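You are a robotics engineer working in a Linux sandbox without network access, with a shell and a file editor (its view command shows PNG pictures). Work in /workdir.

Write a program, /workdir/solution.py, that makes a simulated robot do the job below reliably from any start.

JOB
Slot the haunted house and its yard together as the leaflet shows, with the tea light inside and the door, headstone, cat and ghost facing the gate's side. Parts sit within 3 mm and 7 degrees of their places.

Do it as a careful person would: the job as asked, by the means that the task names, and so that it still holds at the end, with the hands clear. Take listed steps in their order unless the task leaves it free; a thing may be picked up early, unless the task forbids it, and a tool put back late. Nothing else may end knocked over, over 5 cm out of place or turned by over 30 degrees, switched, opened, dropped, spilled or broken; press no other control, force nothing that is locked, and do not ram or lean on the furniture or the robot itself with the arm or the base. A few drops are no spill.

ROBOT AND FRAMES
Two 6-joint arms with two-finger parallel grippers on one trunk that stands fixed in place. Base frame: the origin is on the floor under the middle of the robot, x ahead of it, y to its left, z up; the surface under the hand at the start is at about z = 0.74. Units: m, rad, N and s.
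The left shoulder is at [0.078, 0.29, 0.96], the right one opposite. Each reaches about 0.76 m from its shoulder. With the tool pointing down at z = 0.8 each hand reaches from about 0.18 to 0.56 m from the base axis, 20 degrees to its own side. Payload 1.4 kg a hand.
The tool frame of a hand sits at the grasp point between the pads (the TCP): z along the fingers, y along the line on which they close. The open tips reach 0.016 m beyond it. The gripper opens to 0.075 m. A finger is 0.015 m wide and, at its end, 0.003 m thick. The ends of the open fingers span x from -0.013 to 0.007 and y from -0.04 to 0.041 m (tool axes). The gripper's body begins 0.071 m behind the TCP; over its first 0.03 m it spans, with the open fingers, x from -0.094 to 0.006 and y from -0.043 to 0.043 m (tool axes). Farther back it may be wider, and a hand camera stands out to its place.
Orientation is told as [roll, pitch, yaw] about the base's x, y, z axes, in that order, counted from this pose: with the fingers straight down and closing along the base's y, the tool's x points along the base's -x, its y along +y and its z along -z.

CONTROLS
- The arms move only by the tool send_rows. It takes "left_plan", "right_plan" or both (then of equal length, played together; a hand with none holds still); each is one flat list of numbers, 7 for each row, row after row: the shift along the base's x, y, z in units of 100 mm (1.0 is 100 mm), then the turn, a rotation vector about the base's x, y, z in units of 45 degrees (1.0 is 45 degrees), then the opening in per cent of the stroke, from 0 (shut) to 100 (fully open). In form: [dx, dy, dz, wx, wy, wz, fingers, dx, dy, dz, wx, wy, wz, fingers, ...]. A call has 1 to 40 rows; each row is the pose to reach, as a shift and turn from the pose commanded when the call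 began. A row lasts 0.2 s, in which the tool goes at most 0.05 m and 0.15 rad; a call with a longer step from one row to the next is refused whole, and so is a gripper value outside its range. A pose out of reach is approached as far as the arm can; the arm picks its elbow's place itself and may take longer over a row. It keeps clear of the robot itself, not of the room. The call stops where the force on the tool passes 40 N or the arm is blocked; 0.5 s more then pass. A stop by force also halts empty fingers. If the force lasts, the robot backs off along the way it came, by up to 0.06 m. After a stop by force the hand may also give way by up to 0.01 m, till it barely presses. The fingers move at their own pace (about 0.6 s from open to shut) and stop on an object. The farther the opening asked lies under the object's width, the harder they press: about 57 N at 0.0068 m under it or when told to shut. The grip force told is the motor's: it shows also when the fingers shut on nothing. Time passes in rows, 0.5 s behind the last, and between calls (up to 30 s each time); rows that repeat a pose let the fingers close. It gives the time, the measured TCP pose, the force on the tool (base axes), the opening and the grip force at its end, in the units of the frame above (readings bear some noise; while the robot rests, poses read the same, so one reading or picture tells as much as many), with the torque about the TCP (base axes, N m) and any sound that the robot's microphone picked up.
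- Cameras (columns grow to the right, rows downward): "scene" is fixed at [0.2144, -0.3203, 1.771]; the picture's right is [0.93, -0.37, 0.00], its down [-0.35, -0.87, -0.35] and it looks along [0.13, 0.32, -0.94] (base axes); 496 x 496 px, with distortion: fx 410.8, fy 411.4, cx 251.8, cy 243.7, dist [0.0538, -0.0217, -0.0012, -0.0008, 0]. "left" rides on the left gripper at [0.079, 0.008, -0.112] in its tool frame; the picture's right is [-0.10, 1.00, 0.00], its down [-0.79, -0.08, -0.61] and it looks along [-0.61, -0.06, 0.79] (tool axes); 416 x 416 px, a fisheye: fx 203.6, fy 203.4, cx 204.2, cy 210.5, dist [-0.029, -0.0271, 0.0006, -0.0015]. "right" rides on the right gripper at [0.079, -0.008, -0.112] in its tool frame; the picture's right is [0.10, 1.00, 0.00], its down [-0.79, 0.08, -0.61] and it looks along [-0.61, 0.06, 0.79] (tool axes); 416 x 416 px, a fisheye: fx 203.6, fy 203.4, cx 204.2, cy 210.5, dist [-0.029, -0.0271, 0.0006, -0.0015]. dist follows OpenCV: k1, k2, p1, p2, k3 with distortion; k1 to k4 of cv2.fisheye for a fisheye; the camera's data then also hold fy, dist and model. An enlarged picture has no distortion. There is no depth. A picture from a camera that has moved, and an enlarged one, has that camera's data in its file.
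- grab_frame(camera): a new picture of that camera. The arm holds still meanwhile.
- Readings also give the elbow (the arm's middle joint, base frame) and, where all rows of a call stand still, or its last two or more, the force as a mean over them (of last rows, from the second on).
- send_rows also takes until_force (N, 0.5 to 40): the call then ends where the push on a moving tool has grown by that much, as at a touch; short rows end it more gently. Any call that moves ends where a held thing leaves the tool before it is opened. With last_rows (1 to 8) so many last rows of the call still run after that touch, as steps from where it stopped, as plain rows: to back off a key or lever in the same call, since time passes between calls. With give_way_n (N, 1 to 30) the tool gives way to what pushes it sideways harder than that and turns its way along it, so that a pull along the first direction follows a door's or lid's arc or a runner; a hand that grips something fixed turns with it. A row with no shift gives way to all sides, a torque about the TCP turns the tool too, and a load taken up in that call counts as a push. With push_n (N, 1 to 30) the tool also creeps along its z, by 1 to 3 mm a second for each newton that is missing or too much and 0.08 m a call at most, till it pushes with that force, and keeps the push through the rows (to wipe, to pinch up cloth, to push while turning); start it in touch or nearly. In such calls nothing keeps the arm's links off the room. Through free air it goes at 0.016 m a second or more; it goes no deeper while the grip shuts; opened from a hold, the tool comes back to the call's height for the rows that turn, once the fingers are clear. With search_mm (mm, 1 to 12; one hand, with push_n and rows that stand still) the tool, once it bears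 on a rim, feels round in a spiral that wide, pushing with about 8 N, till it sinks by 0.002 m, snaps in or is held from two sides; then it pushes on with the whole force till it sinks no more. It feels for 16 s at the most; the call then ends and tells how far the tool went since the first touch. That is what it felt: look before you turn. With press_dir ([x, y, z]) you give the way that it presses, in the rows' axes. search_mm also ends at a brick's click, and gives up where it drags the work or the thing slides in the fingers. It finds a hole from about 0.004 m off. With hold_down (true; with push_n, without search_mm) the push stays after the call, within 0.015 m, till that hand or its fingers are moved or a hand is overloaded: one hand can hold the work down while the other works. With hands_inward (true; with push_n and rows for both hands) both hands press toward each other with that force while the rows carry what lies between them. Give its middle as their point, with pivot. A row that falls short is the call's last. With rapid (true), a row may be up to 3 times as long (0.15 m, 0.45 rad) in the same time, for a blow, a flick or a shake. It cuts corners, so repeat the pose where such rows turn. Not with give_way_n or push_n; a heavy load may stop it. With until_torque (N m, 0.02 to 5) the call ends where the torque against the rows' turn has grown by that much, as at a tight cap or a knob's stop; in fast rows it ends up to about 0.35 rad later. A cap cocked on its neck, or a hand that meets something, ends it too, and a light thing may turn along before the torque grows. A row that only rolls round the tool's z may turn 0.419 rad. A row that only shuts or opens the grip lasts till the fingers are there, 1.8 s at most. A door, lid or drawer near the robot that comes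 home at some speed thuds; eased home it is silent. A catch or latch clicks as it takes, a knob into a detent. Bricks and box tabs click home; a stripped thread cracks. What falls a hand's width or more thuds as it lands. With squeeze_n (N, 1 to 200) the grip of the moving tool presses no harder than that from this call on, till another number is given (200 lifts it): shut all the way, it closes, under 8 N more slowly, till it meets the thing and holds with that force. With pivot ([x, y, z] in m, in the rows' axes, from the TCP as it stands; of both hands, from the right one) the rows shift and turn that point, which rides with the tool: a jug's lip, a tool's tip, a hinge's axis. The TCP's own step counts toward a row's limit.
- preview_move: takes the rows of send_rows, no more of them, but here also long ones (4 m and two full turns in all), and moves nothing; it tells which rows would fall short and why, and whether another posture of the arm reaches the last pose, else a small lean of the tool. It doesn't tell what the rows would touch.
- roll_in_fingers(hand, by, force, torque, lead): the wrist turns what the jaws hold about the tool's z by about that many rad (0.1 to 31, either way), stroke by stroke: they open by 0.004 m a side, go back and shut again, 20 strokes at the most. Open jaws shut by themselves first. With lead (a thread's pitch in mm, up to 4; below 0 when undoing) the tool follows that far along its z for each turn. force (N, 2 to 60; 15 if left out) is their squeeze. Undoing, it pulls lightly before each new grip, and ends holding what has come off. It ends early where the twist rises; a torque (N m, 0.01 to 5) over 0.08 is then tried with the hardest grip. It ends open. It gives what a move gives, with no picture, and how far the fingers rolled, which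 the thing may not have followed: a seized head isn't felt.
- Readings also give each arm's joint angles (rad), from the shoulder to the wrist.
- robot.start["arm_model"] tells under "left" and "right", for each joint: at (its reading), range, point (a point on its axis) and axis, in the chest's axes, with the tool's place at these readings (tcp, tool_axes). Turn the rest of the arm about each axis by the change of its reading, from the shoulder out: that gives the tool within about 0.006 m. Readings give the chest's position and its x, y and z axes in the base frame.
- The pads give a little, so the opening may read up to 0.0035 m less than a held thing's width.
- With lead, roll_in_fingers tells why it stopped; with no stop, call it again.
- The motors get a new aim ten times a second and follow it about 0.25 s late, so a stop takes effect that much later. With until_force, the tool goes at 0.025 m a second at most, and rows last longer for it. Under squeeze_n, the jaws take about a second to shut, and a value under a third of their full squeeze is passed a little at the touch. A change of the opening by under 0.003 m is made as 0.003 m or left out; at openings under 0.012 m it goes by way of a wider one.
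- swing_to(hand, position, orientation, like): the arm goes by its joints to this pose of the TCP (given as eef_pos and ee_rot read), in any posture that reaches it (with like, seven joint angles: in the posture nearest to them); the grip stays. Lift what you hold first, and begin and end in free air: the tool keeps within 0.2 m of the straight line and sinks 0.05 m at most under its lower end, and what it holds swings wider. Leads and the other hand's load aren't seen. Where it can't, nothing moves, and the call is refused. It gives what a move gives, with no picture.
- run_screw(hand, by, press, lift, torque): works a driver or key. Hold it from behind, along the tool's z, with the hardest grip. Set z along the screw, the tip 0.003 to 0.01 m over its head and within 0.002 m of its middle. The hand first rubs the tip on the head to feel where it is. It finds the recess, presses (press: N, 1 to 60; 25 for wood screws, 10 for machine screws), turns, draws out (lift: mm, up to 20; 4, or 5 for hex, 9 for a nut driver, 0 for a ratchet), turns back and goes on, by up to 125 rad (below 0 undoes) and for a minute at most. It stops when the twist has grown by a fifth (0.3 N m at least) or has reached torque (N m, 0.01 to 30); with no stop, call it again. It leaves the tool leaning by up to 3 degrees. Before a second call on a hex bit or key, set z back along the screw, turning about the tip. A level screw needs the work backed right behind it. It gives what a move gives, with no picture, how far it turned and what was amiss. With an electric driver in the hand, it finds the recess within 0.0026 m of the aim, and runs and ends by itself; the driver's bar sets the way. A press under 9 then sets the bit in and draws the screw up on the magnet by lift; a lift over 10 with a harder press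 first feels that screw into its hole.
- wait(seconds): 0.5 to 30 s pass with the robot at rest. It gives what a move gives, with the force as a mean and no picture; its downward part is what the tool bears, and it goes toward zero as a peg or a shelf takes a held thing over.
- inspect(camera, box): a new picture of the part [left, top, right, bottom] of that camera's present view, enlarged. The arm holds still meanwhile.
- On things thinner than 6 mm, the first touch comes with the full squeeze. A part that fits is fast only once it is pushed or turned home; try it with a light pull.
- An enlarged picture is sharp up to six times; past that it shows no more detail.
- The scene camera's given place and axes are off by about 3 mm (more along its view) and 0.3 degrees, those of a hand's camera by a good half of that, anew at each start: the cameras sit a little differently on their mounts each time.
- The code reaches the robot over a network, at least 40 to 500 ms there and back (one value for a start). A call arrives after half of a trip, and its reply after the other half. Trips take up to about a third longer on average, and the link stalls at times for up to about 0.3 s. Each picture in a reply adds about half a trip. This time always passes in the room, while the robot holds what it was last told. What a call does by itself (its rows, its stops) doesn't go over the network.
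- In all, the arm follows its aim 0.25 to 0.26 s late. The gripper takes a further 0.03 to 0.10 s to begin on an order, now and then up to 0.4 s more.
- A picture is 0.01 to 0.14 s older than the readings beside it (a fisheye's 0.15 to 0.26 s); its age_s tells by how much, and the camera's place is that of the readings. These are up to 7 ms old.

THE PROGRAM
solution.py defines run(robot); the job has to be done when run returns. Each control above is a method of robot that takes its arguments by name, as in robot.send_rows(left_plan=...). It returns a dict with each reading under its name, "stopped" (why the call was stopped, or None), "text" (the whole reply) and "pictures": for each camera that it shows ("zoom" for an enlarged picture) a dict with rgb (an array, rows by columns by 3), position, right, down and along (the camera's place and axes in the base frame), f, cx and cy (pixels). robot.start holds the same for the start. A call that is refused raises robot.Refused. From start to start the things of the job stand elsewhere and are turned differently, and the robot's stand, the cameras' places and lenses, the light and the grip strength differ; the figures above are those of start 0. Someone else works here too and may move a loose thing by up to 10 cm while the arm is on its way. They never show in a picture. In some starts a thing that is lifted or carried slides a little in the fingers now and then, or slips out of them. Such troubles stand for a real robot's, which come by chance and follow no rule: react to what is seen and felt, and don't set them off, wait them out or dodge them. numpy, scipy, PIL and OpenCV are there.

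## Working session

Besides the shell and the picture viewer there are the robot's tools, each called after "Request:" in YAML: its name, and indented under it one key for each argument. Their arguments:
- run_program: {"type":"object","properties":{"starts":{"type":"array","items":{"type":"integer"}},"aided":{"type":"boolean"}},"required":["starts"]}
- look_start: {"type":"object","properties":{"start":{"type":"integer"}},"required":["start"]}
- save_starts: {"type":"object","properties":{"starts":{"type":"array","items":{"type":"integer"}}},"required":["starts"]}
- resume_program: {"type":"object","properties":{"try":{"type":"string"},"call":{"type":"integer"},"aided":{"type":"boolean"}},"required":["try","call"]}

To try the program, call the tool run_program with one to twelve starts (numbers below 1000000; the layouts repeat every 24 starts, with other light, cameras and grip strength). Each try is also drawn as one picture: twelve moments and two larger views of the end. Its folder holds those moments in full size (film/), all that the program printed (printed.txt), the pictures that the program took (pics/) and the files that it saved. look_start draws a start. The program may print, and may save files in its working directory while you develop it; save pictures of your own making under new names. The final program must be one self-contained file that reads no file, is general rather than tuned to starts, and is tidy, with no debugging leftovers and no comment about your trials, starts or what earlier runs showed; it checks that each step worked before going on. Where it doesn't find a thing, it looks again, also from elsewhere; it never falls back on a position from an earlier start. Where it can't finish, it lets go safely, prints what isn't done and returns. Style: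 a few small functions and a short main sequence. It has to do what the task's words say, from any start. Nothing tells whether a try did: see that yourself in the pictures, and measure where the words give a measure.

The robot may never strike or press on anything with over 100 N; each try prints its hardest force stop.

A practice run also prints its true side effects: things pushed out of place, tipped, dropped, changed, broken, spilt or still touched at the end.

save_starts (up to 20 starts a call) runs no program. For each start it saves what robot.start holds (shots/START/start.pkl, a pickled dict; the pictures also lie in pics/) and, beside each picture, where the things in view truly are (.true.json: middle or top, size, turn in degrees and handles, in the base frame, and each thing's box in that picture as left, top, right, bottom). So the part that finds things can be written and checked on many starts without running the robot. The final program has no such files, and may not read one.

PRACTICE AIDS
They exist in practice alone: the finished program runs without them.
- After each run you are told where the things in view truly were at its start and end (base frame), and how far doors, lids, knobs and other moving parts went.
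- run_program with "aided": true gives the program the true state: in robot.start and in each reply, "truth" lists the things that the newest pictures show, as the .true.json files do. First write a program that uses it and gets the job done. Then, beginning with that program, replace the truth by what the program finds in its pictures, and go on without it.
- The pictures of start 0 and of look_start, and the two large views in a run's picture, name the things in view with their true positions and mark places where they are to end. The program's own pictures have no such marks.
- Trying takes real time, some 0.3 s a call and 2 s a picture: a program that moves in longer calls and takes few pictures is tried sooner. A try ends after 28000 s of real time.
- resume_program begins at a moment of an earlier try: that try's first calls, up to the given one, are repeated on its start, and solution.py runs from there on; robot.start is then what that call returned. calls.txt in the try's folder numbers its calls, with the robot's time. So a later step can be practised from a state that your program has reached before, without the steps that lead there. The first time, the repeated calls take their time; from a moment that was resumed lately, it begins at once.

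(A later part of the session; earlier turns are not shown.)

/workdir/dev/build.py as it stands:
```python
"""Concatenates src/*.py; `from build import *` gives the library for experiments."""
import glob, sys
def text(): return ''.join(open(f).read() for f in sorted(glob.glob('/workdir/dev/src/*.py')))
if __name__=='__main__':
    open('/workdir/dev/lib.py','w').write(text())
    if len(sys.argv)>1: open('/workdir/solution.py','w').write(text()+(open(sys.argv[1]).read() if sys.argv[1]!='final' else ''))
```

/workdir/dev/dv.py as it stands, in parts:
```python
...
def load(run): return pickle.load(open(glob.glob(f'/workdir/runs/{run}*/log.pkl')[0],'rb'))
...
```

```bash
cd /workdir/dev; cat dv.py v.py sc.py tf.py e11.py; ls /workdir/runs /workdir/runs/018* | head -60
```

```text
"""helpers for looking at fits"""
import sys; sys.path.insert(0,'/workdir/dev')
import pickle,glob,time
from lib import *
from PIL import Image
np.set_printoptions(precision=3,suppress=True,linewidth=170)
def campose(p): return pose(p['position'],np.array([p['right'],p['down'],p['along']]).T)
def save(im,n='a'): Image.fromarray(np.uint8(np.clip(im,0,255))).save(f'/workdir/dev/{n}.png')
def hp(ims):
    h=max(i.shape[0] for i in ims); return np.hstack([np.pad(i,((0,h-i.shape[0]),(0,4),(0,0))) for i in ims])
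def vp(ims):
    w=max(i.shape[1] for i in ims); return np.vstack([np.pad(i,((0,4),(0,w-i.shape[1]),(0,0))) for i in ims])
def tile(ims,c): return vp([hp(ims[i:i+c]) for i in range(0,len(ims),c)])
def base_im(v,sc=2,gam=.75): return np.uint8(255*(np.clip(cv2.resize(v.rgb,None,fx=sc,fy=sc,interpolation=cv2.INTER_CUBIC),0,255)/255)**gam)
def dots(im,px,col,sc=2,r=3):
    for u in px:
        if np.abs(u).max()<3000: cv2.circle(im,tuple(np.round(((u+.5)*sc-.5)*4).astype(int).tolist()),r,col,-1,cv2.LINE_AA,2)
    return im
def show(v,bodies,others=(),sc=2,col=(0,255,255),im=None):
    e=Edges(v,bodies,others)
    return dots(base_im(v,sc) if im is None else im,v.project(e.points),col,sc)
def mmdeg(s): return ' '.join(f'{x:6.2f}' for x in np.r_[s[:3]/MM,s[3:]/DEG])
def load(run): return pickle.load(open(glob.glob(f'/workdir/runs/{run}*/log.pkl')[0],'rb'))
import json
def rpic(f):
    p=json.load(open(f[:-4]+'.json'));p={k:(np.array(v) if isinstance(v,list) else v) for k,v in p.items()};p['rgb']=np.array(Image.open(f).convert('RGB'));return p
class Replay:
    """gives back the zoom pictures of a run in order"""
    def __init__(s,run,start):
        s.start=pickle.load(open(f'/workdir/shots/{start}/start.pkl','rb'));s.files=sorted(glob.glob(f'/workdir/runs/{run}*/pics/*zoom*.png'));s.k=0
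    def inspect(s,**k): s.k+=1;return {'pictures':{'zoom':rpic(s.files[min(s.k,len(s.files))-1])}}
def lview(e): return View(e,e['camera'])
"""v.py run idx... : overlays of logged looks"""
from dv import *
L=load(sys.argv[1]);K={p.name:p for p in make_kit()};ims=[]
sc=1.45 if len(sys.argv)<7 else 1.1
for i in sys.argv[2:]:
    raw=i.endswith('r');e=L[int(i.rstrip('r'))];v=lview(e);im=base_im(v,sc)
    if not raw:
        oth=[(*b,0) for b in gripper(e['tool'],e['width'])[:3]] if 'tool' in e and np.linalg.norm((e['tool']-e['camera'])[:3,3])<.2 else []
        P=[(K[n].solid,T,0) for n,T in e['poses'].items() if T is not None and n!=e.get('part')]
        me=[(K[e['part']].solid,e['T'],0)] if 'T' in e else []
        dots(im,v.project(Edges(v,[(JIG,np.eye(4))],oth+P+me).points),(0,255,255),sc,2)
        if me: dots(im,v.project(Edges(v,[me[0][:2]],oth+P+[(JIG,np.eye(4),-.0003)]).points),(255,0,255),sc,2)
        if oth: dots(im,v.project(Edges(v,[o[:2] for o in oth[:2]]).points),(255,255,0),sc,2)
    cv2.putText(im,f"{i} {e['tag']} {e.get('part','')}",(4,14),0,.5,(255,255,255),1);ims.append(im)
save(tile(ims,3 if len(ims) in(5,6) else 4 if len(ims)>4 else 2 if len(ims)==4 else 3))
from dv import *
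STARTS=[2,3,4,5,7,11,13,14,17,18]
def mosaic(s):
    L=pickle.load(open(f'/workdir/runs/018_start{s}/log.pkl','rb'));f=L[0]['f']
    ox=max(e['cx']*f/e['f'] for e in L);oy=max(e['cy']*f/e['f'] for e in L);n=1100;im=np.zeros((n,n,3),np.uint8)
    for e in L:
        k=f/e['f'];M=np.array([[k,0,ox-k*e['cx']],[0,k,oy-k*e['cy']]]);w=cv2.warpAffine(e['rgb'],M,(n,n),flags=cv2.INTER_CUBIC,borderMode=cv2.BORDER_REPLICATE)
        m=cv2.warpAffine(np.ones(e['rgb'].shape[:2],np.uint8),M,(n,n),flags=cv2.INTER_NEAREST)>0;im[m]=w[m]
    return dict(rgb=im,f=f,cx=ox,cy=oy),L[0]['camera'],L[0]['stand']
if __name__=='__main__':
    save(tile([cv2.resize(mosaic(s)[0]['rgb'][:990,:990],None,fx=.6,fy=.6,interpolation=cv2.INTER_AREA) for s in STARTS if s!=13],3))
from sc import *
import lib,json
class Fake(Work):
    def __init__(s,p,cam,S): s.p,s.camera=p,cam;s.parts=make_kit();s.arms=[];s.S=S
    def screens(s,*b): return s.bodies(*b)+[(PLATFORM,s.S)]
    def scene(s,pts,least=45):
        v=View(s.p,s.camera);px=v.project(pts);half=np.clip(np.ptp(px,axis=0).max()/2+16,least*2.1,500);mid=np.clip((px.min(0)+px.max(0))/2,0,1000);k=min(248/half,1.3);n=int(2*k*half)
        M=np.array([[k,0,n/2-k*mid[0]],[0,k,n/2-k*mid[1]]]);im=cv2.warpAffine(s.p['rgb'],M,(n,n),flags=cv2.INTER_CUBIC)
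        return View(dict(rgb=im,f=s.p['f']*k,cx=k*s.p['cx']+M[0,2],cy=k*s.p['cy']+M[1,2]),s.camera)
last={}
def tr(tag,v,**k): last['v']=v;last['s']=last.get('s','')+f" {k['score']:.2f}"
lib.trace=tr
if __name__=='__main__':
  ims=[]
  for s in [int(a) for a in sys.argv[1:]] or STARTS:
    p,cam,S=mosaic(s);w=Fake(p,cam,S);ov=w.scene(GROUND[::289,::599].reshape(-1,3))
    t=json.load(open(glob.glob(f'/workdir/shots/{s}/**/*scene*.true.json',recursive=True)[0]));t=t if isinstance(t,list) else t.get('things',t)
    for part in sorted([p for p in w.parts if p.pose is None],key=lambda p:-p.solid.radius):
        t0=time.time();last['s']='';ok=spot(w,part,ov,w.scene);o=f"{s} {part.name:15} {ok} {last['s']} {time.time()-t0:.1f}s"
        if ok:
            c=apply(part.pose,part.solid.middle);tt=[x for x in t if x['name'].endswith(part.name)]
            o+=f" tilt {np.degrees(np.arccos(min(1,part.pose[2,2]))):.0f} low {apply(part.pose,part.solid.corners)[:,2].min()/MM:.1f}"
            o+=f" err {np.round((c-apply(S,np.array(tt[0]['centre']))-(0,0,0))/MM-(np.mean([apply(np.eye(4),make_kit()[3].solid.middle)+(.110,.268,0)],0)-apply(S,np.array(max([x['centre'] for x in t if x['name']=='window wall']))))/MM,1)} {tt[0]['tilt']}" if tt else f" {np.round(c/MM)}"
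            v=w.scene(apply(part.pose,part.solid.corners),20);ims.append(cv2.resize(show(v,[(part.solid,part.pose)],sc=2),(150,150),interpolation=cv2.INTER_AREA))
        else: ims.append(np.zeros((150,150,3),np.uint8))
        print(o)
  save(tile(ims,12))
watchdog(90)
def run(robot):
    global W
    W=w=Work(robot)
    for a in w.arms: w.swing_aside(a)
    print(w.find_board(),inv(w.arms[0].stand)[:3,3])
    S=w.arms[0].stand
    pts=apply(S,np.array(box((.18,.76),(-.5,.4),(.75,))))
    loc=apply(inv(w.camera),pts);px=np.clip(loc[:,:2]/loc[:,2:]*w.lens['f']+[w.lens['cx'],w.lens['cy']],0,496)
    half=np.ptp(px,axis=0).max()/2;mid=np.clip((px.min(0)+px.max(0))/2,half,496-half)
    for i in (0,1):
        for j in (0,1):
            lo=mid-half+np.array([i,j])*(half-4);hi=lo+half+4
            p=robot.inspect(camera='scene',box=[int(v) for v in (*lo,*hi)])['pictures']['zoom']
            keepv('tile',View(p,w.camera),stand=S)
    dump()
/workdir/runs:
002_start1
003_start11
004_start0
005_start0
006_start2
007_start0
008_start0
009_start1
010_start1
011_start1
012_start1
013_start0
014_start0
015_start0
016_start0
017_start0
018_start11
018_start13
018_start14
018_start17
018_start18
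018_start2
018_start3
018_start4
018_start5
018_start7

/workdir/runs/018_start11:
calls.txt
film
film.png
log.pkl
pics
printed.txt
solution.py

/workdir/runs/018_start13:
calls.txt
film
film.png
log.pkl
pics
printed.txt
solution.py

/workdir/runs/018_start14:
calls.txt
film
film.png
log.pkl
pics
printed.txt
solution.py

/workdir/runs/018_start17:
calls.txt
film
film.png
log.pkl
```

View /workdir/start0/pics/000_scene.png

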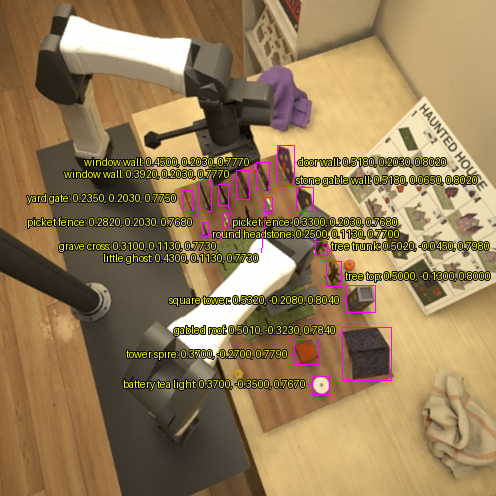

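```bash
cd /workdir/dev; python3 build.py; timeout 100 python3 sc.py
```

```text
(no output)
```

View /workdir/dev/a.png

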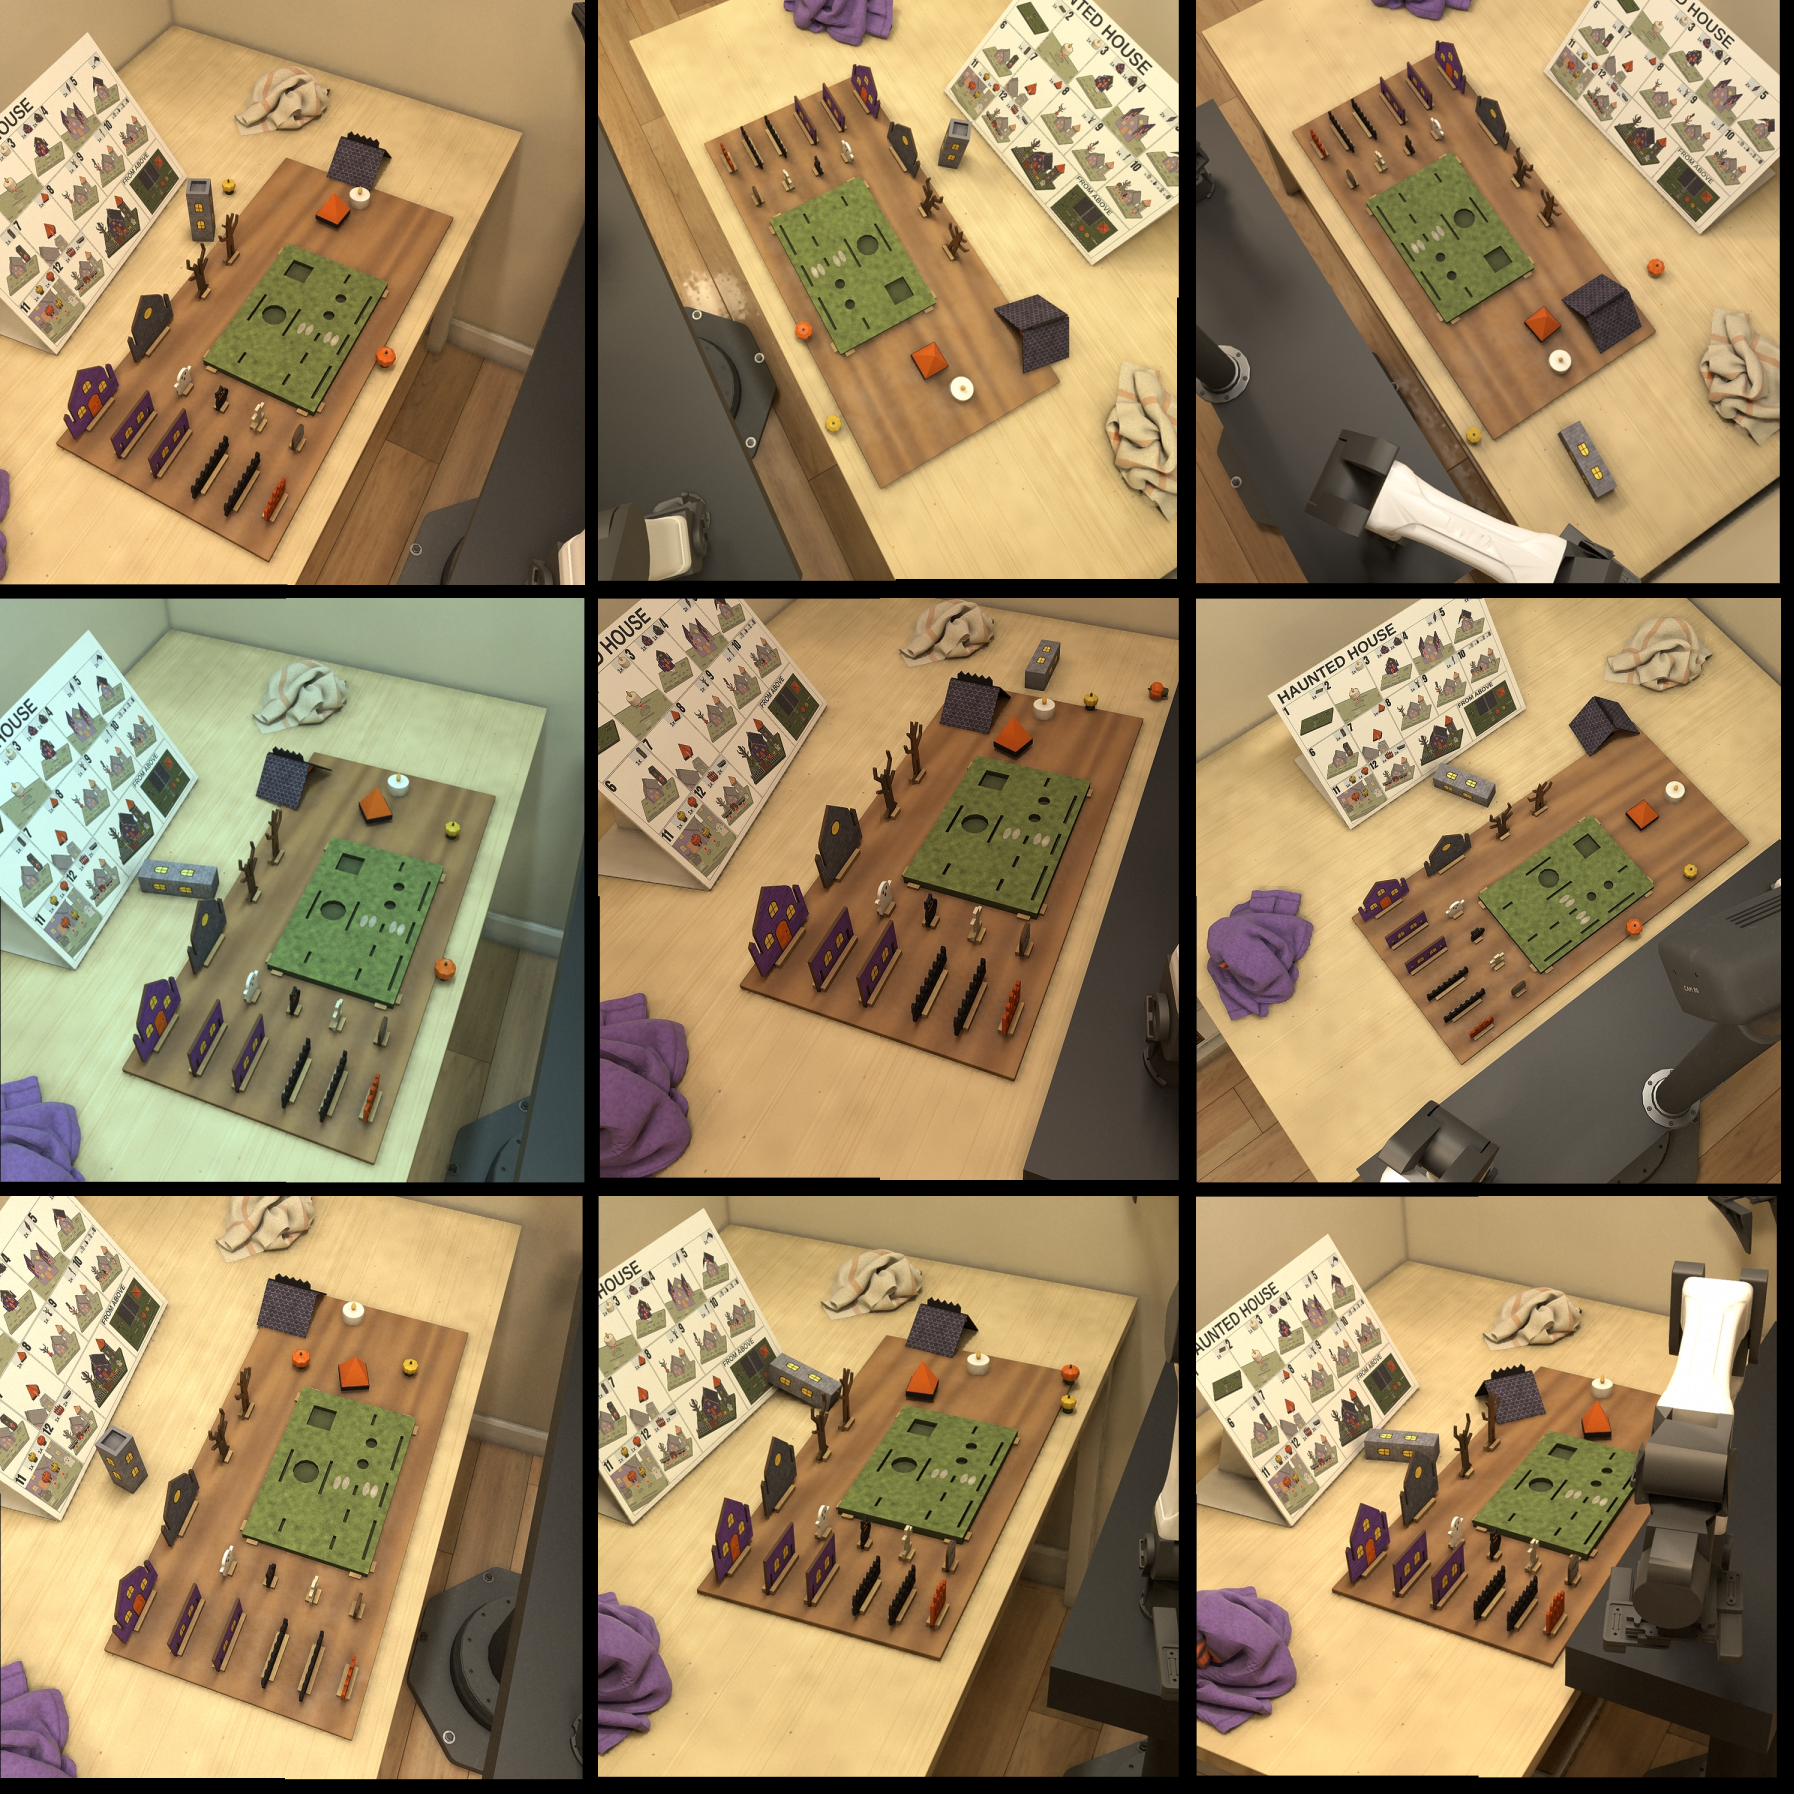

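```bash
cd /workdir/dev; cat > t.py <<'E'
from dv import *
for s in range(20):
    t=json.load(open(glob.glob(f'/workdir/shots/{s}/**/*scene*.true.json',recursive=True)[0]));t=t if isinstance(t,list) else t.get('things',t)
    T={}
    for f in glob.glob(f'/workdir/shots/{s}/**/*.true.json',recursive=True):
        t=json.load(open(f));t=t if isinstance(t,list) else t.get('things',t)
        for x in t: T[x['name']]=x
    o=np.array(T['door wall']['centre'])-[.175,.268,0] if 'door wall' in T else np.array(T['stone gable wall']['centre'])-[.175,.13,0]
    out=f'{s:2} o={o[:2].round(2)}'
    for n in ('square tower','gabled roof','tower spire','battery tea light'):
        if n in T:
            c=np.array(T[n]['centre']);r=[np.hypot(c[0]-.06,c[1]-.3*k) for k in(1,-1)]
            out+=f" | {n.split()[-1]} {np.round((c-o)[:2]*1000).astype(int)}"+(f" z{(c[2]-.748)*1000:.0f} t{T[n].get('tilt',0):.0f} y{T[n]['yaw']:.0f} r{min(r):.2f}" if n[0] in 'sg' else '')
    print(out)
E
timeout 60 python3 t.py; cat /workdir/runs/018_start17/printed.txt | head -40
```

```text
 0 o=[ 0.34 -0.06] | tower [ 189 -143] z56 t0 y-108 r0.48 | roof [ 158 -258] z36 t0 y77 r0.44 | spire [  27 -205] | light [  27 -285]
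 1 o=[ 0.34 -0.12] | tower [ -69 -175] z56 t0 y-143 r0.21 | roof [ 153 -268] z36 t0 y-36 r0.44 | spire [  27 -205] | light [  32 -269]
 2 o=[0.49 0.03] | tower [231 -97] z48 t0 y117 r0.71 | roof [  65 -374] z32 t4 y-88 r0.50 | spire [  50 -226] | light [  27 -285]
 3 o=[ 0.44 -0.06] | tower [254  92] z48 t0 y50 r0.69 | roof [ 205 -244] z36 t9 y81 r0.59 | spire [  27 -205] | light [  48 -265]
 4 o=[0.39 0.03] | tower [ -28 -434] z10 t90 y107 r0.32 | roof [ 137 -255] z36 t0 y-90 r0.48 | spire [  40 -219] | light [  27 -285]
 5 o=[ 0.44 -0.02] | tower [273  34] z10 t90 y13 r0.71 | roof [ 203 -237] z36 t9 y-101 r0.59 | spire [  43 -211] | light [  27 -285]
 6 o=[ 0.34 -0.02] | tower [  -5 -378] z48 t0 y-12 r0.29 | roof [-113 -290] z32 t4 y-178 r0.17 | spire [  50 -212] | light [  27 -285]
 7 o=[ 0.34 -0.02] | tower [  70 -416] z10 t90 y101 r0.38 | roof [ 137 -255] z36 t0 y-90 r0.42 | spire [  45 -180] | light [  27 -285]
 8 o=[ 0.39 -0.02] | tower [ 218 -223] z48 t0 y-89 r0.55 | roof [ 137 -255] z36 t0 y-90 r0.47 | spire [  58 -169] | light [  27 -285]
 9 o=[ 0.39 -0.02] | tower [ 128 -357] z48 t0 y23 r0.47 | roof [ 236 -193] z32 t4 y83 r0.58 | spire [   8 -178] | light [  27 -285]
10 o=[ 0.39 -0.02] | tower [260 -83] z48 t0 y-30 r0.63 | roof [ 228 -256] z32 t4 y121 r0.56 | spire [  15 -183] | light [  66 -278]
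11 o=[ 0.34 -0.12] | tower [281  16] z10 t90 y118 r0.60 | roof [ 221 -274] z34 t6 y-101 r0.51 | spire [  27 -205] | light [  27 -285]
12 o=[ 0.44 -0.02] | tower [ -86 -253] z56 t0 y167 r0.30 | roof [  26 -380] z32 t4 y92 r0.42 | spire [  27 -205] | light [  17 -280]
13 o=[0.39 0.03] | tower [ 193 -146] z56 t0 y-176 r0.56 | roof [ 197 -244] z32 t4 y-10 r0.54 | spire [  27 -205] | light [  46 -285]
14 o=[0.44 0.03] | tower [276  95] z48 t0 y168 r0.68 | roof [ 160 -286] z32 t4 y89 r0.55 | spire [  19 -173] | light [  58 -298]
15 o=[ 0.39 -0.02] | tower [191 -28] z56 t0 y-93 r0.58 | roof [ 133 -207] z36 t0 y-13 r0.47 | spire [  29 -226] | light [  27 -285]
16 o=[ 0.39 -0.02] | tower [ 226 -159] z48 t0 y-176 r0.57 | roof [ 188 -263] z36 t0 y-66 r0.52 | spire [  27 -205] | light [  87 -247]
17 o=[0.44 0.03] | tower [ 251 -120] z22 t77 y-96 r0.67 | roof [ 106 -359] z32 t4 y85 r0.49 | spire [  79 -185] | light [  19 -283]
18 o=[0.34 0.03] | tower [279   8] z10 t90 y-73 r0.62 | roof [ 192 -196] z32 t4 y-41 r0.49 | spire [  22 -172] | light [  62 -291]
19 o=[ 0.39 -0.02] | tower [245 150] z48 t0 y156 r0.60 | roof [ 180 -294] z32 t4 y179 r0.51 | spire [  79 -216] | light [  27 -285]
0.9000961184501648 [0.44  0.031 0.746]
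```

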